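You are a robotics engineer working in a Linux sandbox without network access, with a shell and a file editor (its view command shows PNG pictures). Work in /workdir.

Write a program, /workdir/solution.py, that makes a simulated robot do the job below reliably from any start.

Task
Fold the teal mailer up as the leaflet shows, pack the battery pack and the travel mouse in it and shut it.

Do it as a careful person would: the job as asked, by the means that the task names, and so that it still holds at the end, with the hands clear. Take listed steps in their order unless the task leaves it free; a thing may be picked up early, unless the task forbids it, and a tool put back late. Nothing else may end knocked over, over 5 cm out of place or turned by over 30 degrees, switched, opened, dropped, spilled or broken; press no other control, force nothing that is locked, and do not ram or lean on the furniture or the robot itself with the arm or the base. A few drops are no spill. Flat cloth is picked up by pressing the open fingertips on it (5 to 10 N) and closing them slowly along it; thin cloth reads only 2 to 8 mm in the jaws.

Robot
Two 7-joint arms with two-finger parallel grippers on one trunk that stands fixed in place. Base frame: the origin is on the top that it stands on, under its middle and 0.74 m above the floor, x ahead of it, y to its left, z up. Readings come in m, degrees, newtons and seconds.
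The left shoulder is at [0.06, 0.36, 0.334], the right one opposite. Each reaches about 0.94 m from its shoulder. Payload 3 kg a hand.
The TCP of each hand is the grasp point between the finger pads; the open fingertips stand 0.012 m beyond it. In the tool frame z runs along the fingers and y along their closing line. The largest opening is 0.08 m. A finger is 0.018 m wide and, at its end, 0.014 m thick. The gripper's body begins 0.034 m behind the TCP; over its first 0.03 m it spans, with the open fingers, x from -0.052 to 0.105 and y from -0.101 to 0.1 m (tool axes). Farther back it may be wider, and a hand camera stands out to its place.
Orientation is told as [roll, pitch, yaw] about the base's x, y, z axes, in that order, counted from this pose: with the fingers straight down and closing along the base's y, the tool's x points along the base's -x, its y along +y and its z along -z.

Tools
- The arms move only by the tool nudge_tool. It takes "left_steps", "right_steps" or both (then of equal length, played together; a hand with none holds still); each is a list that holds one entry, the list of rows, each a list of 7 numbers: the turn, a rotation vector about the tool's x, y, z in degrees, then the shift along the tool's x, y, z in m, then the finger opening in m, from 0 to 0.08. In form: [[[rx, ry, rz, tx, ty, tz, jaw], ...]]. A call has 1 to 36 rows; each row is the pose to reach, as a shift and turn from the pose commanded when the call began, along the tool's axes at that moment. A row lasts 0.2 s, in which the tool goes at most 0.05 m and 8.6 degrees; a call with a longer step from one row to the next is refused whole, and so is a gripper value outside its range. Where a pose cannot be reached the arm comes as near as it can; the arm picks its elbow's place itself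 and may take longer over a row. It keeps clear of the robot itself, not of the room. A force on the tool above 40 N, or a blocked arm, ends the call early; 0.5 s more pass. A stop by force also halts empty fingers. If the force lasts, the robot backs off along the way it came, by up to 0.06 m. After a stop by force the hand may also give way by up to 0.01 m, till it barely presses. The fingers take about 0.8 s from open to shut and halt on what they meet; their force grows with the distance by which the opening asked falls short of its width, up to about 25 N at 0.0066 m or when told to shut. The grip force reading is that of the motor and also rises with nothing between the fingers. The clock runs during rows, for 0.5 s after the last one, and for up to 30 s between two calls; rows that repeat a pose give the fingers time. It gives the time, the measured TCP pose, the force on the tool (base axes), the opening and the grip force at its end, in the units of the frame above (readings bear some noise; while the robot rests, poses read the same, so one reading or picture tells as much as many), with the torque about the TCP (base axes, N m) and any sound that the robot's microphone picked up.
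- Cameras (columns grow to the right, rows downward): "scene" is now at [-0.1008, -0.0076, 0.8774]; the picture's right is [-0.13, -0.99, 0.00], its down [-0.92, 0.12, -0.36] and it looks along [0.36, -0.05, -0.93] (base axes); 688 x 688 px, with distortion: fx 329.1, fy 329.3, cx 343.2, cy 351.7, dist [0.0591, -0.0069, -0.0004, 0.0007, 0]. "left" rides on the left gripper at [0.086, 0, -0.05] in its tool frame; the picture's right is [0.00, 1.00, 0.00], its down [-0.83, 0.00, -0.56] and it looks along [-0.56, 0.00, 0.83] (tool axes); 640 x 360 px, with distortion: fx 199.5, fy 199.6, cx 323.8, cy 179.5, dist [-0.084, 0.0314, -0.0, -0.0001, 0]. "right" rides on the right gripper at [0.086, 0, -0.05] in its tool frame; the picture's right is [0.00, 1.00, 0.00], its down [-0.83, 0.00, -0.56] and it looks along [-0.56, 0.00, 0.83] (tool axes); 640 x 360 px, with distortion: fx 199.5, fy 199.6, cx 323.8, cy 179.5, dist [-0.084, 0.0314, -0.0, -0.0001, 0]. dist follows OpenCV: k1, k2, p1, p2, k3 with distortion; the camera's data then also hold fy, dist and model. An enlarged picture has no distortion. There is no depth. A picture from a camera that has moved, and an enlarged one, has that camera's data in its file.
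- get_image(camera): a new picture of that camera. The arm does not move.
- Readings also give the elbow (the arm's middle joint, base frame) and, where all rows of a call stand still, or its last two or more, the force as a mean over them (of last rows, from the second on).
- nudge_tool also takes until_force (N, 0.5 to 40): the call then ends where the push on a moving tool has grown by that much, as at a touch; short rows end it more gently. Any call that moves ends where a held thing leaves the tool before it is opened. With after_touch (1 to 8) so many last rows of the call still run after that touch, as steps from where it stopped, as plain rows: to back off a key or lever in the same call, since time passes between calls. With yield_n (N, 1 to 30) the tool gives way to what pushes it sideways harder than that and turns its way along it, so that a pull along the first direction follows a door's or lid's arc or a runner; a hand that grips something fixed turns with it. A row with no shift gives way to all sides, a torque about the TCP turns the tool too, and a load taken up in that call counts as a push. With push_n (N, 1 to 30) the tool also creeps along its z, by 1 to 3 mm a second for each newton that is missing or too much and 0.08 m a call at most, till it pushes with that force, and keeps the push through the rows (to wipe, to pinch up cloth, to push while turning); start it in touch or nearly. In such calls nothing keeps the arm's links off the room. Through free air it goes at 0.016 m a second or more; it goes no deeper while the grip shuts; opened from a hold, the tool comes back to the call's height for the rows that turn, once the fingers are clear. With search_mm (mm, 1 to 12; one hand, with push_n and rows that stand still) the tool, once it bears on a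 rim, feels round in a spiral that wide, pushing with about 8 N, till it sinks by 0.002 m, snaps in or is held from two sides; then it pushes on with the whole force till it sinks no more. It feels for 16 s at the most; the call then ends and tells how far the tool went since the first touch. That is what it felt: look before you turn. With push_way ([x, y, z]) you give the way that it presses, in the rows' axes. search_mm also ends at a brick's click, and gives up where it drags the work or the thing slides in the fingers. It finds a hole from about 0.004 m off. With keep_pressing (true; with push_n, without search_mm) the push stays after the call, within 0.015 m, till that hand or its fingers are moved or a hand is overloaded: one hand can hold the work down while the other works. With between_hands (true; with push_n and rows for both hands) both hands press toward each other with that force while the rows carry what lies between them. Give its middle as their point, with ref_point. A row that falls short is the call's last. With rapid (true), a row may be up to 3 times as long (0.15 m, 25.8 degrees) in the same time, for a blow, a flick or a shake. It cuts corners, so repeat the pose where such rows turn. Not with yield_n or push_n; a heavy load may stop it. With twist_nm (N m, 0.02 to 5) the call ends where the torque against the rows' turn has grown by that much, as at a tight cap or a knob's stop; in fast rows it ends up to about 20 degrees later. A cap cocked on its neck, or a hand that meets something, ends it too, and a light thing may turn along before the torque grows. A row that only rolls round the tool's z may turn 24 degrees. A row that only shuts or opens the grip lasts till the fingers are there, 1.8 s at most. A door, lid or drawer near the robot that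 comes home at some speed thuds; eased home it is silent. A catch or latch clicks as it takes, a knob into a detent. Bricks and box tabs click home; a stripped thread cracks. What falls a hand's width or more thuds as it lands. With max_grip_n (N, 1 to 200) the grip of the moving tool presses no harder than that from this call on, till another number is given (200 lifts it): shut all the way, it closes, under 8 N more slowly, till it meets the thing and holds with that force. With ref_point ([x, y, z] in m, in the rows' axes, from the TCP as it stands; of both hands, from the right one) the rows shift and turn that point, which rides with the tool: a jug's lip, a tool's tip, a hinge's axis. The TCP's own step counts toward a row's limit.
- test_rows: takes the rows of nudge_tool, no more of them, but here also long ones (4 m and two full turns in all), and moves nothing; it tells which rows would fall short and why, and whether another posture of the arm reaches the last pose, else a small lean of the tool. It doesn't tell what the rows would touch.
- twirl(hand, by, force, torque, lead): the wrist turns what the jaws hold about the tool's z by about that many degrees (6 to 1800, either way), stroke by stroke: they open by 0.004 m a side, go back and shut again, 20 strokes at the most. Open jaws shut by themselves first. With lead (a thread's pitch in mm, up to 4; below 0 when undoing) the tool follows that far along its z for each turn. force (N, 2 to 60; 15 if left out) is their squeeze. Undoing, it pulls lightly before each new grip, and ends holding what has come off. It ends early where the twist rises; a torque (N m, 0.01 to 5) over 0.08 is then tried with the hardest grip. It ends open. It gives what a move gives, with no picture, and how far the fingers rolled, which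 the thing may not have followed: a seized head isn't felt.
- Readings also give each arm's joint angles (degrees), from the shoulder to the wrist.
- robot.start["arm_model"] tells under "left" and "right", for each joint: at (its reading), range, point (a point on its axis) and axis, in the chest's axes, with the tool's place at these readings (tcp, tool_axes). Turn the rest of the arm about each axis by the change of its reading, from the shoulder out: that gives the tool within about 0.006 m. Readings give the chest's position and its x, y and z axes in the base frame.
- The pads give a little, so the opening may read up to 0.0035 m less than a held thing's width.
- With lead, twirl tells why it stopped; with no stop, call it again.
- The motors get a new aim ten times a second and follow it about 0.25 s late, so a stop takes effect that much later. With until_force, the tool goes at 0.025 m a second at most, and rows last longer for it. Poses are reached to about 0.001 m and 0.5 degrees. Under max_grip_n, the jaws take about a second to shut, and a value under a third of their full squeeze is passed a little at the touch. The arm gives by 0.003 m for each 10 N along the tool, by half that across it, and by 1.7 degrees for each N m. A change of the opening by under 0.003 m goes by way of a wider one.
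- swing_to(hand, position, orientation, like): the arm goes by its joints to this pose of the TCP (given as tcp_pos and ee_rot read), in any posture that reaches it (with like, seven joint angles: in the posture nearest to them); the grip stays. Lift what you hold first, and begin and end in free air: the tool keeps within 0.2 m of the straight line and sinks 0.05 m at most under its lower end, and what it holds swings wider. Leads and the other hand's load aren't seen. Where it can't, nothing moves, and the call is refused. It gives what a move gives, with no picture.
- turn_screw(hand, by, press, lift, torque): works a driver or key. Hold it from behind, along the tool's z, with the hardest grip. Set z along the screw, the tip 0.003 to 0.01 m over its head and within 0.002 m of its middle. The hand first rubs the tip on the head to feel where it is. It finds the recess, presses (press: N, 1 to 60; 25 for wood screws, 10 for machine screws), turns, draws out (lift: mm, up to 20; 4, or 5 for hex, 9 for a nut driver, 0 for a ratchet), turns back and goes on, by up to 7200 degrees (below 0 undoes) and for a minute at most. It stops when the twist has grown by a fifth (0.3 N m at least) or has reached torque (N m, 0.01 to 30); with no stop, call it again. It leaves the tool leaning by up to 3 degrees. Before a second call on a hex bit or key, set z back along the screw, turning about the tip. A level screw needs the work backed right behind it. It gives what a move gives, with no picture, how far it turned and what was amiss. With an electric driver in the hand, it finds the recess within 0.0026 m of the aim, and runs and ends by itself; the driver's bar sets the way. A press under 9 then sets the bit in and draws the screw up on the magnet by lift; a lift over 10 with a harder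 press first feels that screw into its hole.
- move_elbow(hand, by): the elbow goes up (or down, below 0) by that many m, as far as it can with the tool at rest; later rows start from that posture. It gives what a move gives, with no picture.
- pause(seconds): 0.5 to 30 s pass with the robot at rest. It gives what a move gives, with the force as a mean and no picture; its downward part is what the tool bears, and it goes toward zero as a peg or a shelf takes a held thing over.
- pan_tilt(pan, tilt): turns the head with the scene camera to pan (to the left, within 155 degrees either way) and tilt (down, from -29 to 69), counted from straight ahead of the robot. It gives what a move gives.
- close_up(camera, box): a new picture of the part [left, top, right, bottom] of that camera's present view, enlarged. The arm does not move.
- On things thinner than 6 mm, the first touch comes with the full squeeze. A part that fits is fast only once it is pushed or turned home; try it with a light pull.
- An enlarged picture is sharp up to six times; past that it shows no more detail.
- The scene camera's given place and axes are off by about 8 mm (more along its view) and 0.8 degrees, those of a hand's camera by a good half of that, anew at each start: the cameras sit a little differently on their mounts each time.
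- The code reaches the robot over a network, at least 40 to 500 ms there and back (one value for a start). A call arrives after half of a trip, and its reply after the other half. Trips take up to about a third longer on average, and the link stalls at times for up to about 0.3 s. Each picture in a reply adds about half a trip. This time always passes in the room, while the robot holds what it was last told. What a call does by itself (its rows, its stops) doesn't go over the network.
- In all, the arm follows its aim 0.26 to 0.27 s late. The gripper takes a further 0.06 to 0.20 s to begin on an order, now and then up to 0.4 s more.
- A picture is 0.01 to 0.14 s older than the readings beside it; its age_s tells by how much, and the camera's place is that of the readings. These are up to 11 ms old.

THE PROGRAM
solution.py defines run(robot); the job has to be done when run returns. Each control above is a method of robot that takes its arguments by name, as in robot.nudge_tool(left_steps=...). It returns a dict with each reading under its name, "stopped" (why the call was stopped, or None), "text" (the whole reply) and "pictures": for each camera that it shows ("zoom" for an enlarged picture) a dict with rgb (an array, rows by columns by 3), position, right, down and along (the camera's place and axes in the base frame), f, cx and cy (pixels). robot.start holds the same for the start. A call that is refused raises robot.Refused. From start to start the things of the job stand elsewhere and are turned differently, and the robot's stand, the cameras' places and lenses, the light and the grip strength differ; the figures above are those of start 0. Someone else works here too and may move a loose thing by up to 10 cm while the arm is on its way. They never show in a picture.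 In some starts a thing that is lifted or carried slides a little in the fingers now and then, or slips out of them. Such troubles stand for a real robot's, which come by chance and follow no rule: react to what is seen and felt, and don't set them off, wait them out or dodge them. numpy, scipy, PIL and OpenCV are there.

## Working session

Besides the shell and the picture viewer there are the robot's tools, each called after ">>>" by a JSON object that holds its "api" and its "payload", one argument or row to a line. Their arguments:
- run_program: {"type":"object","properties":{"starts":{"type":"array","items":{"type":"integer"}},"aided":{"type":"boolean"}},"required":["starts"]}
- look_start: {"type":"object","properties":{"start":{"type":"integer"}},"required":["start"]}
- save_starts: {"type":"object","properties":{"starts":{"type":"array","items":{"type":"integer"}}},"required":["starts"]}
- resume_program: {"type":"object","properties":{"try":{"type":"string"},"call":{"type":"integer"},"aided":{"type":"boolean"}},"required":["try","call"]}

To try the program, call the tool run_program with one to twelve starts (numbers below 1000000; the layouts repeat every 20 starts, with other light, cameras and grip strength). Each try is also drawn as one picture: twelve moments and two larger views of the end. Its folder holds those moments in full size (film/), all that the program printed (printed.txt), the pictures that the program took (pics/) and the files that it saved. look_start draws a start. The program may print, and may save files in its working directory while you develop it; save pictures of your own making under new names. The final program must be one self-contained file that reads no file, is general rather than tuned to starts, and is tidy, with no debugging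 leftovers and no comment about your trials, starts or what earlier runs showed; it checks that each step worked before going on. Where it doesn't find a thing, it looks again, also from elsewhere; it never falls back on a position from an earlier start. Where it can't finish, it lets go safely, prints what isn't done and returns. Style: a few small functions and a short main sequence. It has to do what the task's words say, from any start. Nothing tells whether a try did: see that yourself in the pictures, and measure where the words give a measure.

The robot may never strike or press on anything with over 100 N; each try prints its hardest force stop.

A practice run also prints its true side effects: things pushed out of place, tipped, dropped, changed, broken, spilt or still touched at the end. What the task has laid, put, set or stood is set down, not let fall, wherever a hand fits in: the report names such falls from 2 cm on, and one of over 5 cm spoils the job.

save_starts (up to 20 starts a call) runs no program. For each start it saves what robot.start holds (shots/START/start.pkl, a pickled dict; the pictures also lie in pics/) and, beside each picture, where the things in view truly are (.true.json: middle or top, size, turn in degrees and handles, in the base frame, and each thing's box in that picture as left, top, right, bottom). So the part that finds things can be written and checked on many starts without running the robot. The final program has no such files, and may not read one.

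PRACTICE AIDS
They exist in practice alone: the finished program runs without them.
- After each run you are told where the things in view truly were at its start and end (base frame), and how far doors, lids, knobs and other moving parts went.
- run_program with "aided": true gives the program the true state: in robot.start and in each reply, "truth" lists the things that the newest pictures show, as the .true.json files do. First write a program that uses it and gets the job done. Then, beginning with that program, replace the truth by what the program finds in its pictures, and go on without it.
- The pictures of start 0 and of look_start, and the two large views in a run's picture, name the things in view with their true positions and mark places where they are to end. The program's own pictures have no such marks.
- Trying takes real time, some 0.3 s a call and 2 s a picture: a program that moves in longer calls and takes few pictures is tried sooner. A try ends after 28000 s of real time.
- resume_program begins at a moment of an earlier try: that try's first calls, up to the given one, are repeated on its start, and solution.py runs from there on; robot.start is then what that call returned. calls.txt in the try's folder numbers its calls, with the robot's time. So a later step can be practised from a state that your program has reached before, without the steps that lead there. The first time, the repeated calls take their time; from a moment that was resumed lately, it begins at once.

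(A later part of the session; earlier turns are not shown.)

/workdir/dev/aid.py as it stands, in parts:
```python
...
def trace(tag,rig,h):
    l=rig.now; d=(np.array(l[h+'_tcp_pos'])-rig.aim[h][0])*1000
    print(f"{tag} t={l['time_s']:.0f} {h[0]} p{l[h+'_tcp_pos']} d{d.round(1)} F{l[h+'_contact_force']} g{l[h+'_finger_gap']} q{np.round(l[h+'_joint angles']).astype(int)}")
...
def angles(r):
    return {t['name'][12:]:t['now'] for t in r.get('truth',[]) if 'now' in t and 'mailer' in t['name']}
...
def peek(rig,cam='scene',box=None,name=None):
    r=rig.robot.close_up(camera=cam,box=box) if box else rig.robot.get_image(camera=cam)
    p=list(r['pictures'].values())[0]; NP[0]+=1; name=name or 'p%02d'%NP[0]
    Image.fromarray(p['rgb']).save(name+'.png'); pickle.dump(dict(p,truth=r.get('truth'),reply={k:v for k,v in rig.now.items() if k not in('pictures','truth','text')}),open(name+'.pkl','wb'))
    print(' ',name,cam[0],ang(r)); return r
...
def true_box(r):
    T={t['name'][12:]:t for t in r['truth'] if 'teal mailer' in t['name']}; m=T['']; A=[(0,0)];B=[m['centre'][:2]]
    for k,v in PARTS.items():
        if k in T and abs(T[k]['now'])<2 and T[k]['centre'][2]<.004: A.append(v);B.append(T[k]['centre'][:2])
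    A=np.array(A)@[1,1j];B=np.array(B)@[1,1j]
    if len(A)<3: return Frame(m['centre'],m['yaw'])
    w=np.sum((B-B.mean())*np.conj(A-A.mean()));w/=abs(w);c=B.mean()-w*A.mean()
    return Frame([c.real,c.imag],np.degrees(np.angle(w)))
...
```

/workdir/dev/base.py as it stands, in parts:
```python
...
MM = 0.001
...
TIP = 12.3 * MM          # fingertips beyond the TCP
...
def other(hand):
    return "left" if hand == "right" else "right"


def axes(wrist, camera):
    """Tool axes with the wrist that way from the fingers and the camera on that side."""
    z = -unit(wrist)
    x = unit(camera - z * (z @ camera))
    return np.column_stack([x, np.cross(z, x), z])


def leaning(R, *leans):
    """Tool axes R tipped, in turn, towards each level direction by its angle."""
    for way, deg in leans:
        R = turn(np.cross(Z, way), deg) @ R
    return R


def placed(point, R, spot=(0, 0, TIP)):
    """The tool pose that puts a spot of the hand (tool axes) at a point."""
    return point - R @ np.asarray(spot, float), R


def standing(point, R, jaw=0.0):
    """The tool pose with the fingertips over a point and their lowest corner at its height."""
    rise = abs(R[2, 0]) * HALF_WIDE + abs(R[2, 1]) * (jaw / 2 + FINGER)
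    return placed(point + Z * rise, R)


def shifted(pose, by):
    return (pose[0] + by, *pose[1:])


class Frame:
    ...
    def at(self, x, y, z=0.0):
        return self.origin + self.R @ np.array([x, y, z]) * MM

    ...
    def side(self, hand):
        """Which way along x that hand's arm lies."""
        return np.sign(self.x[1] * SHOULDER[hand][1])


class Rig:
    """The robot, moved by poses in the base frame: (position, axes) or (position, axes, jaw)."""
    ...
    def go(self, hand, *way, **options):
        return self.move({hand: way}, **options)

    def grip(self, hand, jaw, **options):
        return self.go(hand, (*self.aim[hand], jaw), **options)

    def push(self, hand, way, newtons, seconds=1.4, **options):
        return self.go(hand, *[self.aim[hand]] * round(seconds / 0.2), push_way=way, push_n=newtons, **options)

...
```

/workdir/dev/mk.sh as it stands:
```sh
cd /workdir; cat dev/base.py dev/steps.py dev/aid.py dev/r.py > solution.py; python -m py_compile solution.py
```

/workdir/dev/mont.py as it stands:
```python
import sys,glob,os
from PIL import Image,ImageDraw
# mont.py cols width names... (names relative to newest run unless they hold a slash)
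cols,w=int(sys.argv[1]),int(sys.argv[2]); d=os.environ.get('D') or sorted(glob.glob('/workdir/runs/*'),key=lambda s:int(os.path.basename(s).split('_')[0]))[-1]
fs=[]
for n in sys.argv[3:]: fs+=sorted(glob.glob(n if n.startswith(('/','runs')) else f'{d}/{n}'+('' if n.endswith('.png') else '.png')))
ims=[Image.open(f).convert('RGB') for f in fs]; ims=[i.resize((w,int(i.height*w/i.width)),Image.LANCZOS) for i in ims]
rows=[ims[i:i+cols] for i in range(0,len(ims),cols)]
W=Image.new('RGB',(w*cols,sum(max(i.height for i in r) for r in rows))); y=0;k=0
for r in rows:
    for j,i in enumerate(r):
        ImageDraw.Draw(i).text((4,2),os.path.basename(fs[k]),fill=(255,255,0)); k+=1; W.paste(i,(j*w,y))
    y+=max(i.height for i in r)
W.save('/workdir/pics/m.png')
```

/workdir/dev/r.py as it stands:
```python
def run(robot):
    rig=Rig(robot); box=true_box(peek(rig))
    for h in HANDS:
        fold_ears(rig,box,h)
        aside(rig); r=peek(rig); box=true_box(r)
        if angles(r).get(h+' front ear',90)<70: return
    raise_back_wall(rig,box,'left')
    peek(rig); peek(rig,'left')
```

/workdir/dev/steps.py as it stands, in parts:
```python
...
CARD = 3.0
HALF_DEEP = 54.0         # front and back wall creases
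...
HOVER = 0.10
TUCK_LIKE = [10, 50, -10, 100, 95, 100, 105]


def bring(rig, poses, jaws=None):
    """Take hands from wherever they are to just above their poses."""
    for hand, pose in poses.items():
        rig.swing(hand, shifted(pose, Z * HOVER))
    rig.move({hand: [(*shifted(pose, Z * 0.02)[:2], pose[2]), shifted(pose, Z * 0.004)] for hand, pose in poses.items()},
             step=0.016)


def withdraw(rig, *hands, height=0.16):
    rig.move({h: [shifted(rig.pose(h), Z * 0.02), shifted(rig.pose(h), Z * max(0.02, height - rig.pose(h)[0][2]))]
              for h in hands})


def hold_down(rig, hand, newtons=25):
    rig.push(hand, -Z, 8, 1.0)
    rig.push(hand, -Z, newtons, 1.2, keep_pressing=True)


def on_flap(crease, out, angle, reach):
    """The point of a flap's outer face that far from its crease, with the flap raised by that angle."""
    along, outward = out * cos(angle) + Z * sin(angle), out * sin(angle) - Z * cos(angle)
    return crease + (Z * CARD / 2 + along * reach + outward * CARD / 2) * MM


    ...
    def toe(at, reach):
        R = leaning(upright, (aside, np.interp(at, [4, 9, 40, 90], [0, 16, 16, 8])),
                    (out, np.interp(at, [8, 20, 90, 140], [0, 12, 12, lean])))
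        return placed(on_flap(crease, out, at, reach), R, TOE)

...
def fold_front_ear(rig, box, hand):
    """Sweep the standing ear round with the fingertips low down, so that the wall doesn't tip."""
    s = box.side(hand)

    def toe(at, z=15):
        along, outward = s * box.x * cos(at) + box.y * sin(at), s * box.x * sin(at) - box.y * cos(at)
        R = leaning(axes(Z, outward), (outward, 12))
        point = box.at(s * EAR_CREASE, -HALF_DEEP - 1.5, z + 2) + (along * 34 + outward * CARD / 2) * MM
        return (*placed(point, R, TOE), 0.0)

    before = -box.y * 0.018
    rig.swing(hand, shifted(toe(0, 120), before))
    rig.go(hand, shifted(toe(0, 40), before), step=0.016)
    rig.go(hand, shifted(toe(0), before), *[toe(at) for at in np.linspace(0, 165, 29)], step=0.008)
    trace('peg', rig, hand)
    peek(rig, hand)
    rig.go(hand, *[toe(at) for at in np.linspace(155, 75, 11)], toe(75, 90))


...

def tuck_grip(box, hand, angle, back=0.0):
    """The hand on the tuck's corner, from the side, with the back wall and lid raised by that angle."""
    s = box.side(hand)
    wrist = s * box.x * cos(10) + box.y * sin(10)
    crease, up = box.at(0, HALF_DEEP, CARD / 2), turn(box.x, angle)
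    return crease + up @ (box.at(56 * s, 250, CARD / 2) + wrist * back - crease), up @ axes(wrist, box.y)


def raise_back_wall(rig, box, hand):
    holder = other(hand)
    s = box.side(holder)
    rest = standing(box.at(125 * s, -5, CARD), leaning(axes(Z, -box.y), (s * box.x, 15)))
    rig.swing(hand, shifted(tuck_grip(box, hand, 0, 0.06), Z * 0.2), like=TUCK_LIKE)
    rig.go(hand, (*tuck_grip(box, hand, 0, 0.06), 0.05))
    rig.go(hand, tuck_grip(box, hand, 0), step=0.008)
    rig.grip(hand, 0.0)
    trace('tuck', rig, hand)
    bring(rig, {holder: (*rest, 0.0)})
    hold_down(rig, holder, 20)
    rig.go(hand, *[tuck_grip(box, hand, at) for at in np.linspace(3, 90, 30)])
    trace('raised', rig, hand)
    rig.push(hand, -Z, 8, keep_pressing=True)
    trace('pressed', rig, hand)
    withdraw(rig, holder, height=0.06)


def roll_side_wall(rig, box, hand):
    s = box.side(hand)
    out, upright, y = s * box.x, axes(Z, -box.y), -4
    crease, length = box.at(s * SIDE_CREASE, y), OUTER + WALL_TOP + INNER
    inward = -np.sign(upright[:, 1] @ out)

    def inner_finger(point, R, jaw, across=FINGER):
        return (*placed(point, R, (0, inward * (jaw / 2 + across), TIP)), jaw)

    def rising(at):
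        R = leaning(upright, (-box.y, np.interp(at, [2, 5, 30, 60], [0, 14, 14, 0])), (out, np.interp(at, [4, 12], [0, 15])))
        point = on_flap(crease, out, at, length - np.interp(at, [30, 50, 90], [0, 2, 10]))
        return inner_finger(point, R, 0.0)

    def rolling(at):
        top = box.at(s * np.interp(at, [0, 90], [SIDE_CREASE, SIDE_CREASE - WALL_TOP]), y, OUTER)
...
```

>>> {"api": "resume_program", "payload": {
  "try": "024_start0",
  "call": 24,
  "aided": true
}}

```text
start 0: the program ran to its end; ended at 144 s after 22 calls; force stops 0; side effects: none; picture: runs/028_start0/film.png
truly, at the start (base frame, m): teal mailer middle [0.306, -0.037, 0.002], turned 110.0 degrees; battery pack middle [0.272, 0.32, 0.008], turned -108.0 degrees; teal mailer inside top [0.302, -0.038, 0.003], turned 110.0 degrees; travel mouse middle [0.305, -0.38, 0.013], turned 96.0 degrees; teal mailer right front ear middle [0.346, 0.095, 0.002], turned to -0.0 degrees (shut 90.0, open 0.0); teal mailer front wall middle [0.384, -0.009, 0.002], turned to 0.0 degrees (shut 90.0, open 0.0); teal mailer left inner wall middle [0.369, -0.212, 0.002], turned to 0.0 degrees (shut 90.0, open 0.0); teal mailer right wall top middle [0.254, 0.107, 0.002], turned to 0.0 degrees (shut 90.0, open 0.0); teal mailer right inner wall middle [0.243, 0.138, 0.002], turned to 0.0 degrees (shut 90.0, open 0.0); teal mailer right outer wall middle [0.265, 0.076, 0.002], turned to -0.0 degrees (shut 90.0, open 0.0); teal mailer left wall top middle [0.358, -0.181, 0.002], turned to 0.0 degrees (shut 90.0, open 0.0); teal mailer left front ear middle [0.421, -0.114, 0.002], turned to -0.0 degrees (shut 90.0, open 0.0); teal mailer left outer wall middle [0.347,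 -0.15, 0.002], turned to -0.0 degrees (shut 90.0, open 0.0)
truly, at the end (base frame, m): teal mailer middle [0.328, 0.001, 0.002], turned -90.0 degrees; battery pack middle [0.272, 0.32, 0.008], turned -108.0 degrees; teal mailer inside top [0.332, 0.001, 0.003], turned -90.0 degrees; travel mouse middle [0.305, -0.38, 0.013], turned 96.0 degrees; teal mailer left inner wall middle [0.327, 0.187, 0.002], turned to -0.0 degrees (shut 90.0, open 0.0); teal mailer right inner wall middle [0.329, -0.185, 0.002], turned to 0.2 degrees (shut 90.0, open 0.0); teal mailer left wall top middle [0.328, 0.154, 0.002], turned to 0.7 degrees (shut 90.0, open 0.0); teal mailer right wall top middle [0.329, -0.152, 0.002], turned to -0.2 degrees (shut 90.0, open 0.0); teal mailer right back ear middle [0.411, -0.11, 0.002], turned to 1.2 degrees (shut 90.0, open 0.0); teal mailer left back ear middle [0.41, 0.09, 0.025], turned to 87.9 degrees (shut 90.0, open 0.0); teal mailer left outer wall middle [0.328, 0.122, 0.002], turned to 0.0 degrees (shut 90.0, open 0.0); teal mailer right outer wall middle [0.329, -0.119, 0.002], turned to 0.0 degrees (shut 90.0, open 0.0); teal mailer left lid wing middle [0.494, 0.103, 0.002], turned to 0.4 degrees (shut 90.0, open 0.0); teal mailer right lid wing middle [0.495, -0.099, 0.002], turned to 0.8 degrees (shut 90.0, open 0.0); teal mailer left front ear middle [0.271, 0.112, 0.03], turned to 0.4 degrees (shut 90.0, open 0.0); teal mailer right front ear middle [0.27, -0.11, 0.029], turned to -5.4 degrees (shut 90.0, open 0.0)
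truly, parts that move: teal mailer right front ear turns from 90 (shut) to 0 (open) degrees: -0 at the start, -5.5 to -0 on the way, -5.4 at the end; teal mailer front wall turns from 90 (shut) to 0 (open) degrees: 0 at the start, 0 to 84.9 on the way, 84.8 at the end; teal mailer left inner wall turns from 90 (shut) to 0 (open) degrees: 0 at the start, 0 to 0 on the way, -0 at the end; teal mailer right wall top turns from 90 (shut) to 0 (open) degrees: 0 at the start, -0.3 to 0 on the way, -0.2 at the end; teal mailer right inner wall turns from 90 (shut) to 0 (open) degrees: 0 at the start, 0 to 0.3 on the way, 0.2 at the end; teal mailer right outer wall turns from 90 (shut) to 0 (open) degrees: -0 at the start, -0 to 0.1 on the way, 0 at the end; teal mailer left wall top turns from 90 (shut) to 0 (open) degrees: 0 at the start, 0 to 0.7 on the way, 0.7 at the end; teal mailer left front ear turns from 90 (shut) to 0 (open) degrees: -0 at the start, -5.5 to 0.4 on the way, 0.4 at the end
  p01 s LFE=-6 RFE=-6  @[0.328, 0.001, 0.002] -90.0 tilt0
hold t=101 r p[0.3526, -0.1401, 0.0151] d[0. 0. 0.] F[-5.0, -4.2, 23.5] g0.08 q[  36   20    0  159   -3    1 -141]
TXT 106.0 left hand out of reach, approached as far as the arm can: row 4 (row 4: the arm would meet the robot's body; short by 0.006 m and 0.0 degrees)
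TXT 107.1 left hand out of reach, approached as far as the arm can: row 1 (row 1: the arm would meet the robot's body; short by 0.005 m and 0.0 degrees)
peg t=107 l p[0.24, 0.1211, 0.0732] d[-53.1  62.6  46. ] F[0.2, -0.2, 0.4] g0.0002 q[ 80   2 -38 168 -77   7 119]
  p02 l FW=85 LFE=-5 RFE=-5  @[0.328, 0.001, 0.002] -90.0 tilt0
TXT 109.0 left hand out of reach, approached as far as the arm can: row 2 (row 2: joint 7 at its end (1 is at the shoulder); short by 0.004 m and 6.0 degrees)
STOP 110.8 stopped in row 2 (left hand): the arm was blocked (arm near the robot's body); the commanded pose is now the measured one
TXT 110.8 left hand out of reach, approached as far as the arm can: row 2 (row 2: joint 4 at its end (1 is at the shoulder); short by 0.019 m and 3.0 degrees)
push t=121 l p[0.406, 0.1478, 0.0123] d[0. 0. 0.] F[0.1, 8.9, 2.1] g0.0002 q[  3  26  19 148 -47  12 -22]
lifted t=125 l p[0.4089, 0.143, 0.0384] d[0. 0. 0.] F[-0.1, 2.9, 0.9] g0.0002 q[-31  33  49 146 -20  25 -56]
folded t=130 l p[0.4074, 0.0616, 0.0262] d[-0.6 -1.3  1.1] F[0.1, 0.1, -0.3] g0.0002 q[ -9  33  38 143 -25  13 -42]
  p03 l LBE=164 RFE=-5  @[0.328, 0.001, 0.002] -90.0 tilt0
  p04 s LBE=88 RFE=-5  @[0.328, 0.001, 0.002] -90.0 tilt0
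```

```bash
cd /workdir; cat runs/027_start0/printed.txt | head -12; grep -n "def toe(at, z" -A14 runs/027_start0/solution.py; cat runs/028_start0/calls.txt | cut -c1-150 | sed -n 24,40p
```

```text
  p01 s LFE=-6 RFE=-6  @[0.328, 0.001, 0.002] -90.0 tilt0
hold t=101 r p[0.3532, -0.1408, 0.0151] d[0. 0. 0.] F[-6.3, -3.2, 23.9] g0.0804 q[  36   20    0  159   -3    2 -142]
peg t=116 l p[0.2924, 0.0581, 0.0268] d[-0.7 -0.4 -0.4] F[0.0, 1.6, -1.2] g0.0002 q[ -50  -55  112  146   87   62 -173]
  p02 l FW=75 LFE=163 RFE=-5  @[0.328, 0.001, 0.002] -90.0 tilt0
push t=128 l p[0.4053, 0.1475, 0.0123] d[0. 0. 0.] F[-1.3, 4.6, 3.9] g0.0002 q[ -72  -54  119  144   87   45 -114]
lifted t=133 l p[0.4092, 0.1421, 0.0385] d[0. 0. 0.] F[-0.7, 3.0, 0.6] g0.0002 q[ -84  -46  116  140   77   63 -119]
folded t=137 l p[0.4069, 0.0614, 0.0249] d[-1.1 -1.2 -0.2] F[-0.1, 0.4, 1.0] g0.0002 q[ -77  -49  120  136   86   54 -112]
  p03 l LBE=165 LFE=88 RFE=-5  @[0.329, 0.001, 0.002] -90.0 tilt0
  p04 s LBE=88 LFE=88 RFE=-5  @[0.329, 0.001, 0.002] -90.0 tilt0
hold t=162 l p[0.3526, 0.1429, 0.0152] d[0. 0. 0.] F[-5.8, 4.1, 24.9] g0.0798 q[  37   20    0  159    1    1 -144]
STOP 168.7 stopped in row 6 (right hand): the force on the tool passed its limit at 62 N (the readings are from after the stop); the commanded pose is now the me
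peg t=176 r p[0.2968, -0.0586, 0.0288] d[ 2.3 -1.3  1.6] F[0.5, -1.5, 2.8] g0.0 q[ -51  -55  112  146   86   62 -173]
282:    def toe(at, z=15):
283-        along, outward = s * box.x * cos(at) + box.y * sin(at), s * box.x * sin(at) - box.y * cos(at)
284-        R = leaning(axes(Z, outward), (outward, 12))
285-        point = box.at(s * EAR_CREASE, -HALF_DEEP - 1.5, z + 2) + (along * 34 + outward * CARD / 2) * MM
286-        return (*placed(point, R, TOE), 0.0)
287-
288-    rig.swing(hand, toe(-25, 120))
289-    rig.go(hand, toe(-25, 35), toe(-22), step=0.02)
290-    rig.go(hand, *[toe(at) for at in np.linspace(-15, 165, 31)])
291-    trace('peg', rig, hand)
292-    peek(rig, hand)
293-    rig.go(hand, *[toe(at) for at in np.linspace(155, 75, 11)], toe(75, 90))
294-
295-
296-def fold_ears(rig, box, hand):
24 89.6 s swing_to
25 89.9 s get_image
26 94.9 s swing_to
27 97.2 s nudge_tool
28 99.0 s nudge_tool
29 101.1 s nudge_tool
30 104.3 s swing_to
31 106.0 s nudge_tool
32 107.1 s nudge_tool
33 107.4 s get_image
34 109.0 s nudge_tool
35 110.8 s nudge_tool
36 116.3 s nudge_tool
37 118.8 s nudge_tool
38 121.0 s nudge_tool
39 125.3 s nudge_tool
40 129.8 s nudge_tool
```

```bash
cd /workdir; python - <<'E'
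s=open('dev/steps.py').read()
s=s.replace("R = leaning(axes(Z, outward), (outward, 12))","R = leaning(axes(Z, outward), (outward, np.interp(at, [20, 100], [-3, 12])))")
s=s.replace("def toe(at, z=15):","def toe(at, z=16):")
s=s.replace("    rig.go(hand, shifted(toe(0, 40), before), step=0.016)\n","    trace('over',rig,hand)\n    rig.go(hand, shifted(toe(0, 40), before), step=0.016)\n    trace('low',rig,hand)\n")
open('dev/steps.py','w').write(s)
E
sh dev/mk.sh
```

```text
(no output)
```

>>> {"api": "resume_program", "payload": {
  "try": "024_start0",
  "call": 24,
  "aided": true
}}

```text
start 0: the program ran to its end; ended at 235 s after 56 calls; force stops 0; side effects: none; picture: runs/029_start0/film.png
truly, at the start (base frame, m): teal mailer middle [0.306, -0.037, 0.002], turned 110.0 degrees; battery pack middle [0.272, 0.32, 0.008], turned -108.0 degrees; teal mailer inside top [0.302, -0.038, 0.003], turned 110.0 degrees; travel mouse middle [0.305, -0.38, 0.013], turned 96.0 degrees; teal mailer right front ear middle [0.346, 0.095, 0.002], turned to -0.0 degrees (shut 90.0, open 0.0); teal mailer front wall middle [0.384, -0.009, 0.002], turned to 0.0 degrees (shut 90.0, open 0.0); teal mailer left inner wall middle [0.369, -0.212, 0.002], turned to 0.0 degrees (shut 90.0, open 0.0); teal mailer right wall top middle [0.254, 0.107, 0.002], turned to 0.0 degrees (shut 90.0, open 0.0); teal mailer right inner wall middle [0.243, 0.138, 0.002], turned to 0.0 degrees (shut 90.0, open 0.0); teal mailer right outer wall middle [0.265, 0.076, 0.002], turned to -0.0 degrees (shut 90.0, open 0.0); teal mailer left wall top middle [0.358, -0.181, 0.002], turned to 0.0 degrees (shut 90.0, open 0.0); teal mailer left front ear middle [0.421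, -0.114, 0.002], turned to -0.0 degrees (shut 90.0, open 0.0); teal mailer left outer wall middle [0.347, -0.15, 0.002], turned to -0.0 degrees (shut 90.0, open 0.0)
truly, at the end (base frame, m): teal mailer middle [0.33, 0.001, 0.002], turned -89.0 degrees; battery pack middle [0.272, 0.32, 0.008], turned -108.0 degrees; teal mailer inside top [0.334, 0.001, 0.003], turned -89.0 degrees; travel mouse middle [0.305, -0.38, 0.013], turned 96.0 degrees; teal mailer right outer wall middle [0.331, -0.12, 0.002], turned to -0.0 degrees (shut 90.0, open 0.0); teal mailer right front ear middle [0.293, -0.088, 0.035], turned to 87.3 degrees (shut 90.0, open 0.0); teal mailer right wall top middle [0.332, -0.153, 0.002], turned to 0.7 degrees (shut 90.0, open 0.0); teal mailer right inner wall middle [0.332, -0.185, 0.002], turned to 0.2 degrees (shut 90.0, open 0.0); teal mailer right back ear middle [0.413, -0.086, 0.025], turned to 88.6 degrees (shut 90.0, open 0.0); teal mailer tuck flap middle [0.574, 0.003, 0.002], turned to 0.6 degrees (shut 90.0, open 0.0); teal mailer left lid wing middle [0.495, 0.104, 0.002], turned to 0.3 degrees (shut 90.0, open 0.0); teal mailer lid middle [0.496, 0.002, 0.002], turned to 0.2 degrees (shut 90.0, open 0.0); teal mailer front wall middle [0.269, 0.0, 0.03], turned to 75.0 degrees (shut 90.0, open 0.0); teal mailer back wall middle [0.414, 0.002, 0.002], turned to -0.0 degrees (shut 90.0, open 0.0); teal mailer left back ear middle [0.411, 0.09, 0.025], turned to 88.0 degrees (shut 90.0, open 0.0); teal mailer right lid wing middle [0.497, -0.099, 0.002], turned to 0.4 degrees (shut 90.0, open 0.0)
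truly, parts that move: teal mailer right front ear turns from 90 (shut) to 0 (open) degrees: -0 at the start, -5.5 to 163.9 on the way, 87.3 at the end; teal mailer front wall turns from 90 (shut) to 0 (open) degrees: 0 at the start, 0 to 84.9 on the way, 75 at the end; teal mailer left inner wall turns from 90 (shut) to 0 (open) degrees: 0 at the start, 0 to 0.3 on the way, 0.2 at the end; teal mailer right wall top turns from 90 (shut) to 0 (open) degrees: 0 at the start, -0.3 to 0.7 on the way, 0.7 at the end; teal mailer right inner wall turns from 90 (shut) to 0 (open) degrees: 0 at the start, 0 to 0.3 on the way, 0.2 at the end; teal mailer right outer wall turns from 90 (shut) to 0 (open) degrees: -0 at the start, -0.1 to 0.2 on the way, -0 at the end; teal mailer left wall top turns from 90 (shut) to 0 (open) degrees: 0 at the start, -0.2 to 0 on the way, -0.2 at the end; teal mailer left front ear turns from 90 (shut) to 0 (open) degrees: -0 at the start, -5.5 to 162.1 on the way, 86.6 at the end
 -90.0 tilt0
  p04 s LBE=88 LFE=87 RFE=-5  @[0.329, 0.001, 0.002] -90.0 tilt0
hold t=161 l p[0.3528, 0.1443, 0.0152] d[0. 0. 0.] F[-6.3, 4.7, 23.9] g0.0793 q[  36   20    0  159    1    1 -144]
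over t=163 r p[0.2453, -0.1207, 0.1346] d[0. 0. 0.] F[-0.3, 0.4, -0.5] g0.08 q[ 35 -17  21 172  19  27  38]
low t=164 r p[0.2451, -0.1197, 0.0543] d[-0.5  0.9 -0.5] F[-0.3, -0.3, 0.0] g0.0 q[ 32   6  20 170   5   6  46]
peg t=172 r p[0.2936, -0.0568, 0.0287] d[-0.9  0.1  0.5] F[0.5, -0.2, -0.1] g0.0 q[-20  38  54 149 -56  26 -81]
  p05 r FW=75 LBE=88 LFE=87 RFE=164  @[0.329, 0.001, 0.002] -90.0 tilt0
push t=186 r p[0.4084, -0.1448, 0.0125] d[0. 0. 0.] F[1.9, -7.0, 0.5] g0.0 q[-12  30  32 146 -61  18 -14]
lifted t=191 r p[0.4116, -0.1398, 0.038] d[0. 0. 0.] F[1.8, -3.1, 1.2] g0.0 q[-38  39  54 144 -34  30 -46]
folded t=195 r p[0.4096, -0.0592, 0.0254] d[0.1 0.7 0.3] F[-0.4, 0.5, 1.0] g0.0 q[-17  39  44 140 -41  18 -30]
  p06 r LBE=88 LFE=87 RBE=164 RFE=87  @[0.33, 0.001, 0.002] -89.0 tilt0
  p07 s LBE=88 LFE=87 RBE=89 RFE=87  @[0.33, 0.001, 0.002] -89.0 tilt0
SWINGSTOP 215.5 left stopped (left hand): the arm was blocked (forearm on something outside); the commanded pose is now the measured one
STOP 216.8 stopped in row 3 (left hand): the arm was blocked; the commanded pose is now the measured one
TXT 216.8 the left forearm leant on something, up to 36 N
STOP 218.2 stopped in row 3 (left hand): the arm was blocked; the commanded pose is now the measured one
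TXT 218.2 the left forearm leant on something, up to 21 N
TXT 219.8 the left forearm leant on something, up to 15 N
tuck t=220 l p[0.5604, 0.0638, 0.1315] d[-0.4 -0.4  0.3] F[0.7, -0.2, 0.0] g0.0 q[ -51   76   68  120   13   39 -188]
TXT 224.6 the left forearm leant on something, up to 10 N
TXT 226.5 the left forearm leant on something, up to 10 N
TXT 228.6 the left forearm leant on something, up to 7 N
STOP 229.7 stopped in row 2 (left hand): the arm was blocked (forearm on something outside); the commanded pose is now the measured one
TXT 229.7 the left forearm leant on something, up to 19 N
raised t=230 l p[0.5616, 0.0644, 0.1298] d[0. 0. 0.] F[-0.8, 0.1, -0.6] g0.0 q[ -51   76   68  120   13   38 -188]
TXT 231.9 the left forearm leant on something, up to 16 N
pressed t=232 l p[0.5621, 0.0641, 0.1155] d[0. 0. 0.] F[-0.1, -0.5, 0.2] g0.0 q[ -50   77   67  119   12   38 -189]
  p08 s FW=75 LBE=88 RBE=89 RFE=87  @[0.33, 0.001, 0.002] -89.0 tilt0
  p09 l FW=75 LBE=88 RBE=89 RFE=87  @[0.33, 0.001, 0.002] -89.0 tilt0
```

```bash
cd /workdir; ls runs/029_start0/film; python dev/mont.py 2 688 p07 p08; sed -n 60,70p runs/029_start0/calls.txt
```

```text
00_84s.png
01_90s.png
02_95s.png
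03_113s.png
04_132s.png
05_150s.png
06_150s.png
07_172s.png
08_195s.png
09_209s.png
10_223s.png
11_235s.png
60 190.7 s nudge_tool
61 195.1 s nudge_tool
62 195.6 s get_image
63 198.4 s nudge_tool
64 200.4 s nudge_tool
65 204.9 s swing_to
66 208.6 s swing_to
67 208.9 s get_image
68 215.5 s swing_to
69 216.8 s nudge_tool
70 218.2 s nudge_tool
```

View /workdir/pics/m.png

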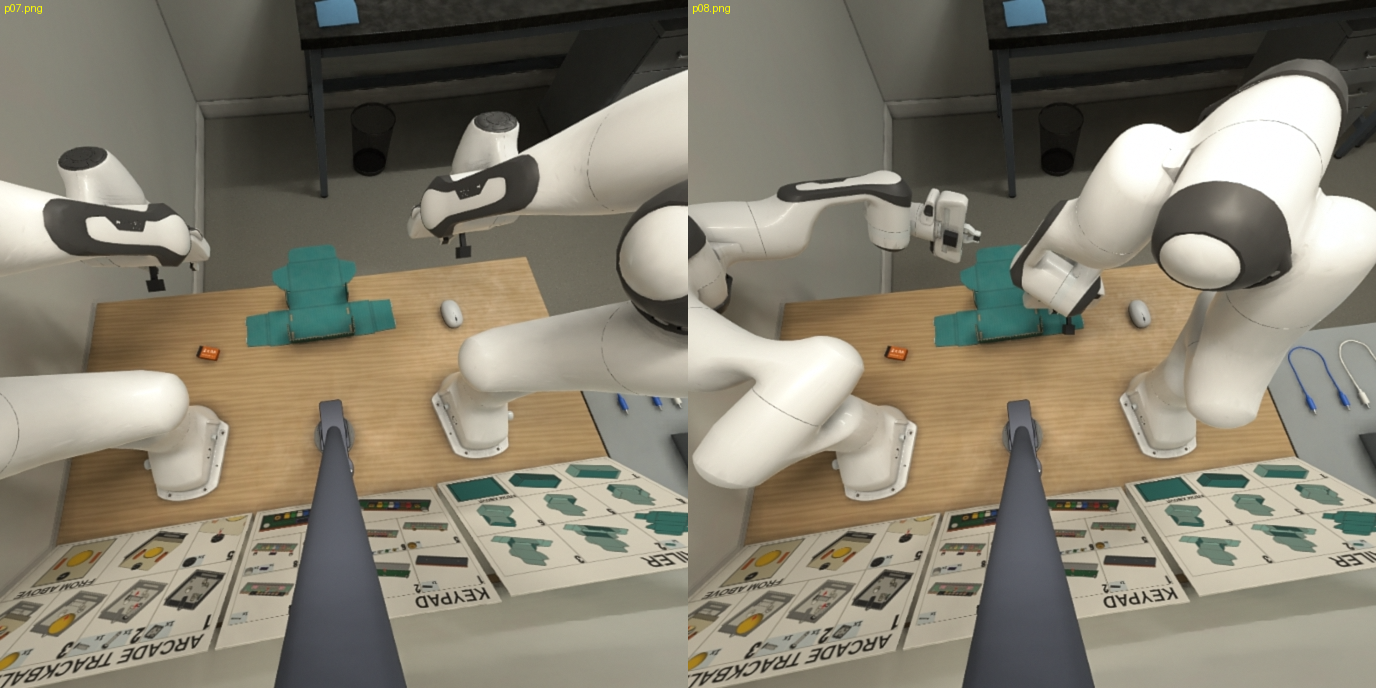

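View /workdir/runs/029_start0/film.png

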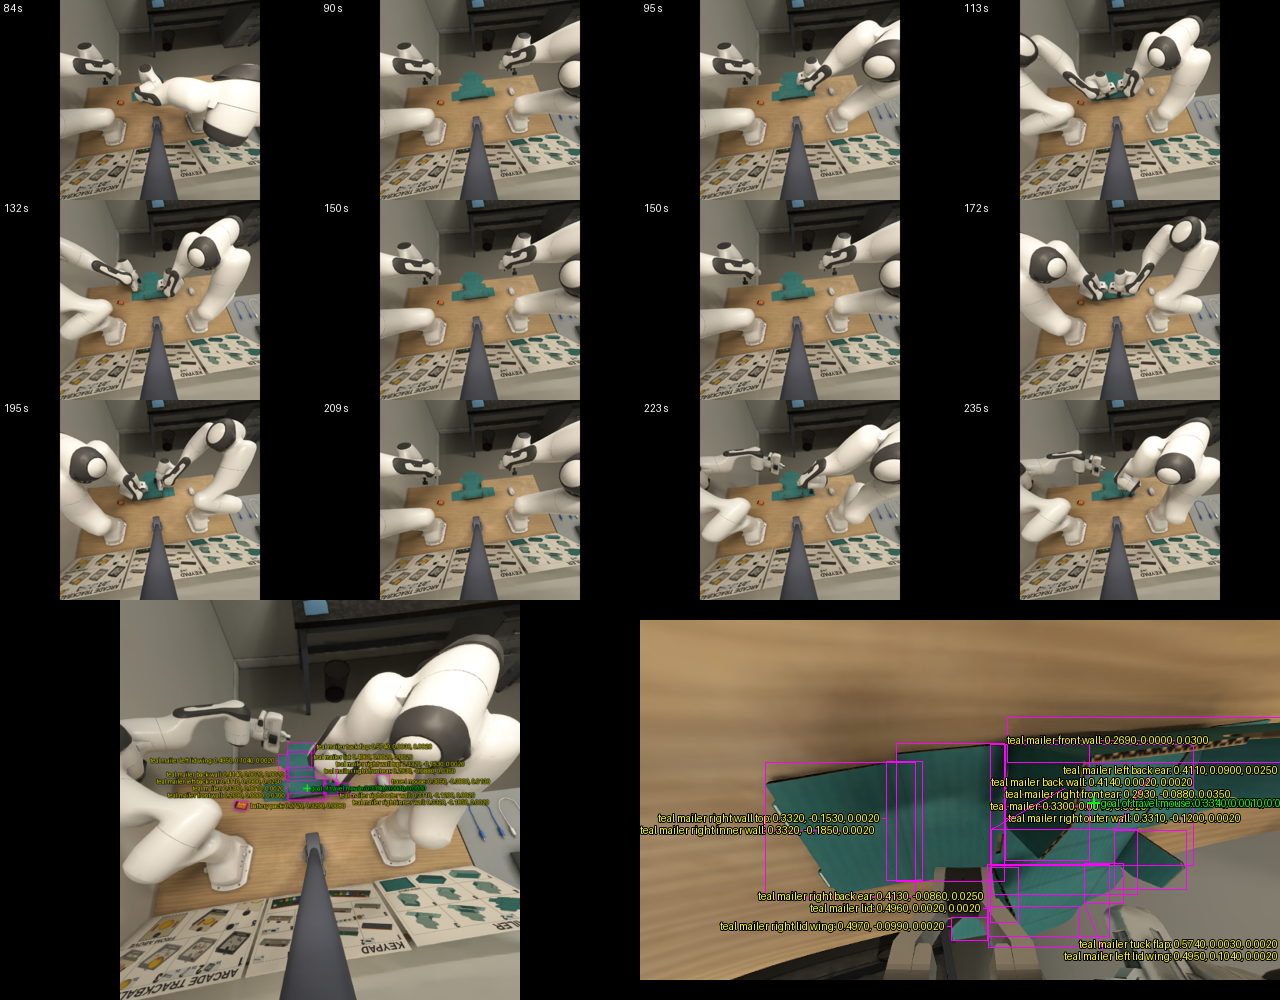

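```bash
cd /workdir
python - <<'E'
s=open('dev/steps.py').read()
a=s.index("def tuck_grip"); b=s.index("def roll_side_wall")
new='''def raise_back_wall(rig, box, hand):
    """Scoop the lid up by its far edge between open fingers, then grip it there and bear down on it."""
    holder, s = other(hand), box.side(hand)
    crease, upright = box.at(25 * s, HALF_DEEP), axes(Z, s * box.x)
    far = np.sign(upright[:, 1] @ box.y)

    def scoop(at, depth, jaw=0.06, aside=0.0, back=None):
        back = np.interp(at, [0, 6, 60, 90], [6, 15, 15, 0]) if back is None else back
        R = leaning(upright, (s * box.x, aside), (box.y, back))
        return (*placed(on_flap(crease, box.y, at, LID_END), R, (0, far * jaw / 2, TIP - depth * MM)), jaw)

    rest = standing(box.at(-165 * s, 0, CARD), leaning(axes(Z, -s * box.x), (-s * box.x, 5)))
    start = shifted(scoop(0, 0), box.y * 0.008)
    bring(rig, {holder: (*rest, 0.06), hand: start})
    hold_down(rig, holder)
    rig.go(hand, shifted(start, -Z * 0.005), step=0.0015, until_force=3)
    trace('down', rig, hand)
    rig.push(hand, -box.y, 3, 2.0)
    trace('push', rig, hand)
    slip = rig.aim[hand][0] - scoop(0, 0)[0]
    rig.go(hand, *[shifted(scoop(at, 0), slip) for at in np.linspace(1, 30, 22)], push_way=-box.y, push_n=3)
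    trace('lifted', rig, hand); peek(rig)
    rig.go(hand, *[scoop(at, np.interp(at, [35, 60, 90], [9, 12, 24])) for at in np.linspace(35, 92, 16)])
    trace('raised', rig, hand); peek(rig)
    rig.go(hand, *[scoop(92, 24, max(jaw, 0), 35 * part) for part, jaw in zip(np.linspace(0.1, 1, 10), np.linspace(0.056, 0.008, 10))])
    rig.grip(hand, 0.0)
    trace('gripped', rig, hand); peek(rig)
    rig.push(hand, -Z, 7, keep_pressing=True)
    trace('pressed', rig, hand)
    withdraw(rig, holder, height=0.06)


'''
s=s[:a]+new+s[b:]
s=s.replace("TUCK_LIKE = [10, 50, -10, 100, 95, 100, 105]\n","").replace("TOE = (","LID_END = 217.0          # from the back wall's crease to the end of the tuck\nTOE = (")
s=s.replace("    trace('over',rig,hand)\n","").replace("    trace('low',rig,hand)\n","")
open('dev/steps.py','w').write(s)
E
cat > dev/r.py <<'E'
def run(robot):
    rig=Rig(robot); box=true_box(peek(rig))
    raise_back_wall(rig,box,'right')
    peek(rig); peek(rig,'right')
E
sh dev/mk.sh
```

```text
(no output)
```

>>> {"api": "resume_program", "payload": {
  "try": "029_start0",
  "call": 66,
  "aided": true
}}

```text
start 0: the program ran to its end; ended at 246 s after 19 calls; force stops 0; side effects: none; picture: runs/030_start0/film.png
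truly, at the start (base frame, m): teal mailer middle [0.306, -0.037, 0.002], turned 110.0 degrees; battery pack middle [0.272, 0.32, 0.008], turned -108.0 degrees; teal mailer inside top [0.302, -0.038, 0.003], turned 110.0 degrees; travel mouse middle [0.305, -0.38, 0.013], turned 96.0 degrees; teal mailer right front ear middle [0.346, 0.095, 0.002], turned to -0.0 degrees (shut 90.0, open 0.0); teal mailer front wall middle [0.384, -0.009, 0.002], turned to 0.0 degrees (shut 90.0, open 0.0); teal mailer left inner wall middle [0.369, -0.212, 0.002], turned to 0.0 degrees (shut 90.0, open 0.0); teal mailer right wall top middle [0.254, 0.107, 0.002], turned to 0.0 degrees (shut 90.0, open 0.0); teal mailer right inner wall middle [0.243, 0.138, 0.002], turned to 0.0 degrees (shut 90.0, open 0.0); teal mailer right outer wall middle [0.265, 0.076, 0.002], turned to -0.0 degrees (shut 90.0, open 0.0); teal mailer left wall top middle [0.358, -0.181, 0.002], turned to 0.0 degrees (shut 90.0, open 0.0); teal mailer left front ear middle [0.421, -0.114, 0.002], turned to -0.0 degrees (shut 90.0, open 0.0); teal mailer left outer wall middle [0.347, -0.15, 0.002], turned to -0.0 degrees (shut 90.0, open 0.0)
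truly, at the end (base frame, m): teal mailer middle [0.33, 0.001, 0.002], turned -90.0 degrees; battery pack middle [0.272, 0.32, 0.008], turned -108.0 degrees; teal mailer inside top [0.334, 0.001, 0.003], turned -90.0 degrees; travel mouse middle [0.305, -0.38, 0.013], turned 96.0 degrees; teal mailer left wall top middle [0.329, 0.154, 0.002], turned to -0.2 degrees (shut 90.0, open 0.0); teal mailer left inner wall middle [0.328, 0.187, 0.002], turned to 0.8 degrees (shut 90.0, open 0.0); teal mailer left outer wall middle [0.329, 0.121, 0.002], turned to -0.3 degrees (shut 90.0, open 0.0); teal mailer left front ear middle [0.29, 0.09, 0.035], turned to 86.1 degrees (shut 90.0, open 0.0); teal mailer left back ear middle [0.411, 0.09, 0.026], turned to 88.2 degrees (shut 90.0, open 0.0); teal mailer right back ear middle [0.413, -0.087, 0.026], turned to 87.5 degrees (shut 90.0, open 0.0); teal mailer front wall middle [0.268, 0.0, 0.03], turned to 74.4 degrees (shut 90.0, open 0.0); teal mailer right front ear middle [0.292, -0.088, 0.035], turned to 86.6 degrees (shut 90.0, open 0.0); teal mailer back wall middle [0.413, 0.002, 0.002], turned to -0.2 degrees (shut 90.0, open 0.0); teal mailer left lid wing middle [0.495, 0.103, 0.001], turned to 0.3 degrees (shut 90.0, open 0.0); teal mailer right outer wall middle [0.331, -0.12, 0.002], turned to -0.1 degrees (shut 90.0, open 0.0); teal mailer lid middle [0.495, 0.002, 0.001], turned to -0.6 degrees (shut 90.0, open 0.0)
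truly, parts that move: teal mailer right front ear turns from 90 (shut) to 0 (open) degrees: -0 at the start, -5.5 to 162.5 on the way, 86.6 at the end; teal mailer front wall turns from 90 (shut) to 0 (open) degrees: 0 at the start, 0 to 84.9 on the way, 74.4 at the end; teal mailer left inner wall turns from 90 (shut) to 0 (open) degrees: 0 at the start, 0 to 1.1 on the way, 0.8 at the end; teal mailer right wall top turns from 90 (shut) to 0 (open) degrees: 0 at the start, -0.3 to 0 on the way, -0.2 at the end; teal mailer right inner wall turns from 90 (shut) to 0 (open) degrees: 0 at the start, 0 to 0.3 on the way, 0.2 at the end; teal mailer right outer wall turns from 90 (shut) to 0 (open) degrees: -0 at the start, -0.1 to 0.2 on the way, -0.1 at the end; teal mailer left wall top turns from 90 (shut) to 0 (open) degrees: 0 at the start, -0.5 to 0 on the way, -0.2 at the end; teal mailer left front ear turns from 90 (shut) to 0 (open) degrees: -0 at the start, -5.5 to 162.1 on the way, 86.1 at the end
  p01 s LBE=88 LFE=86 RBE=88 RFE=87  @[0.33, 0.001, 0.002] -89.0 tilt0
down t=221 r p[0.5813, -0.0216, 0.0106] d[ 0.6 -0.3  0.2] F[-0.4, -0.4, 0.0] g0.0601 q[ 28  44   4 104   0  37 -59]
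push t=224 r p[0.5715, -0.0216, 0.011] d[0. 0. 0.] F[1.1, -0.6, 0.1] g0.0605 q[ 28  43   4 106   0  36 -59]
lifted t=229 r p[0.5421, -0.0219, 0.1239] d[0. 0. 0.] F[0.1, -0.5, -0.7] g0.0603 q[ 25  30   9 108   4  56 -60]
  p02 s FW=74 LBE=88 LFE=86 RBE=88  @[0.329, 0.001, 0.002] -90.0 tilt0
raised t=234 r p[0.3476, -0.0246, 0.2072] d[-0.6 -1.   0.5] F[0.0, -0.4, 0.2] g0.0603 q[ 31  -7  18 147   3  40 -44]
  p03 s FW=74 LBE=88 LFE=86 RBE=88 RFE=87  @[0.33, 0.001, 0.002] -90.0 tilt0
gripped t=239 r p[0.3737, -0.0177, 0.2088] d[-0.4 -1.1 -0. ] F[0.6, 1.0, 0.4] g0.0 q[  42   -7    5  151   72   26 -108]
  p04 s FW=74 LBE=88 LFE=86 RBE=88 RFE=87  @[0.33, 0.001, 0.002] -90.0 tilt0
pressed t=242 r p[0.3738, -0.0177, 0.1911] d[0. 0. 0.] F[-0.6, -0.1, -0.5] g0.0 q[  42   -4    5  150   76   24 -113]
  p05 s FW=74 LBE=88 LFE=86 RBE=88 RFE=87  @[0.33, 0.001, 0.002] -90.0 tilt0
  p06 r FW=74 LBE=88 LFE=86 RBE=88 RFE=87  @[0.33, 0.001, 0.002] -90.0 tilt0
```

```bash
cd /workdir; cat > dev/crop.py <<'E'
import sys,glob,os
from PIL import Image,ImageDraw
# crop.py cols l t r b scale names
c,l,t,r,b=map(int,sys.argv[1:6]); sc=float(sys.argv[6]); d=os.environ.get('D') or sorted(glob.glob('/workdir/runs/*'),key=lambda s:int(os.path.basename(s).split('_')[0]))[-1]
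fs=[]
for n in sys.argv[7:]: fs+=sorted(glob.glob(n if n.startswith(('/','runs')) else f'{d}/{n}'+('' if n.endswith('.png') else '.png')))
w,h=int((r-l)*sc),int((b-t)*sc); W=Image.new('RGB',(w*c,h*((len(fs)+c-1)//c)))
for k,f in enumerate(fs):
    i=Image.open(f).convert('RGB').crop((l,t,r,b)).resize((w,h),Image.LANCZOS); ImageDraw.Draw(i).text((4,2),os.path.basename(f),fill=(255,255,0)); W.paste(i,(k%c*w,k//c*h))
W.save('/workdir/pics/m.png')
E
python dev/crop.py 2 220 180 440 370 2.2 p02 p03; python -c "
import pickle
for n in ('p02','p03'):
  print([(t['name'][12:],t.get('now')) for t in pickle.load(open('runs/030_start0/%s.pkl'%n,'rb'))['truth']])"
```

```text
[('', None), ('', None), ('inside', None), ('', None), ('left wall top', -0.0), ('left inner wall', 1.1), ('left outer wall', -1.0), ('left front ear', 86.1), ('left back ear', 88.2), ('tuck flap', 0.9), ('lid', -0.7), ('right lid wing', 0.4), ('right back ear', 87.5), ('front wall', 74.4), ('left lid wing', 0.3), ('back wall', -0.2)]
[('', None), ('', None), ('inside', None), ('', None), ('left wall top', -0.1), ('left inner wall', 1.0), ('left outer wall', -0.8), ('left front ear', 86.1), ('left back ear', 88.2), ('front wall', 74.4), ('left lid wing', 0.3), ('back wall', -0.2), ('right front ear', 86.6), ('right back ear', 87.5), ('right outer wall', -0.1), ('lid', -0.7)]
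```

View /workdir/pics/m.png

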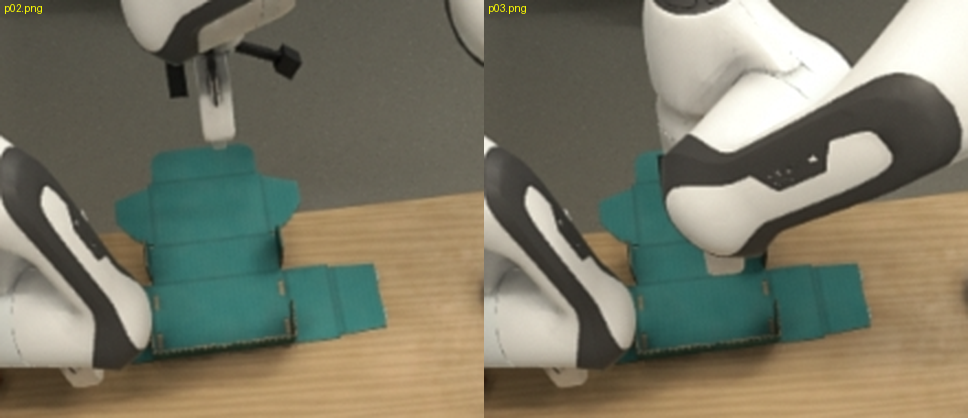

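```bash
cd /workdir; python - <<'E'
s=open('dev/steps.py').read()
a=s.index("    rig.go(hand, shifted(start, -Z * 0.005), step=0.0015"); b=s.index("    trace('raised', rig, hand); peek(rig)")
new='''    for push in (5, 7):
        rig.go(hand, shifted(start, -Z * 0.002), step=0.0015, until_force=3)
        trace('down', rig, hand)
        rig.push(hand, -box.y, push, 2.4)
        trace('push', rig, hand)
        slip = rig.aim[hand][0] - scoop(0, 0)[0]
        rig.go(hand, *[shifted(scoop(at, 0), slip) for at in np.linspace(0.5, 8, 12)], push_way=-box.y, push_n=push)
        trace('lifted', rig, hand); print((rig.aim[hand][0] - scoop(8, 0)[0]) * 1000); r = peek(rig)
        if angles(r).get('back wall', 0) > 2: break
        rig.go(hand, shifted(start, Z * 0.03), shifted(start, Z * 0.004), step=0.008)
    rig.go(hand, *[scoop(at, np.interp(at, [10, 20, 60, 90], [3, 9, 12, 24])) for at in np.linspace(11, 92, 28)])
'''
s=s[:a]+new+s[b:]
s=s.replace("np.interp(at, [0, 6, 60, 90], [6, 15, 15, 0])","np.interp(at, [0, 2, 8, 50, 90], [6, 8, 30, 30, 0])")
open('dev/steps.py','w').write(s)
E
sh dev/mk.sh
```

```text
(no output)
```

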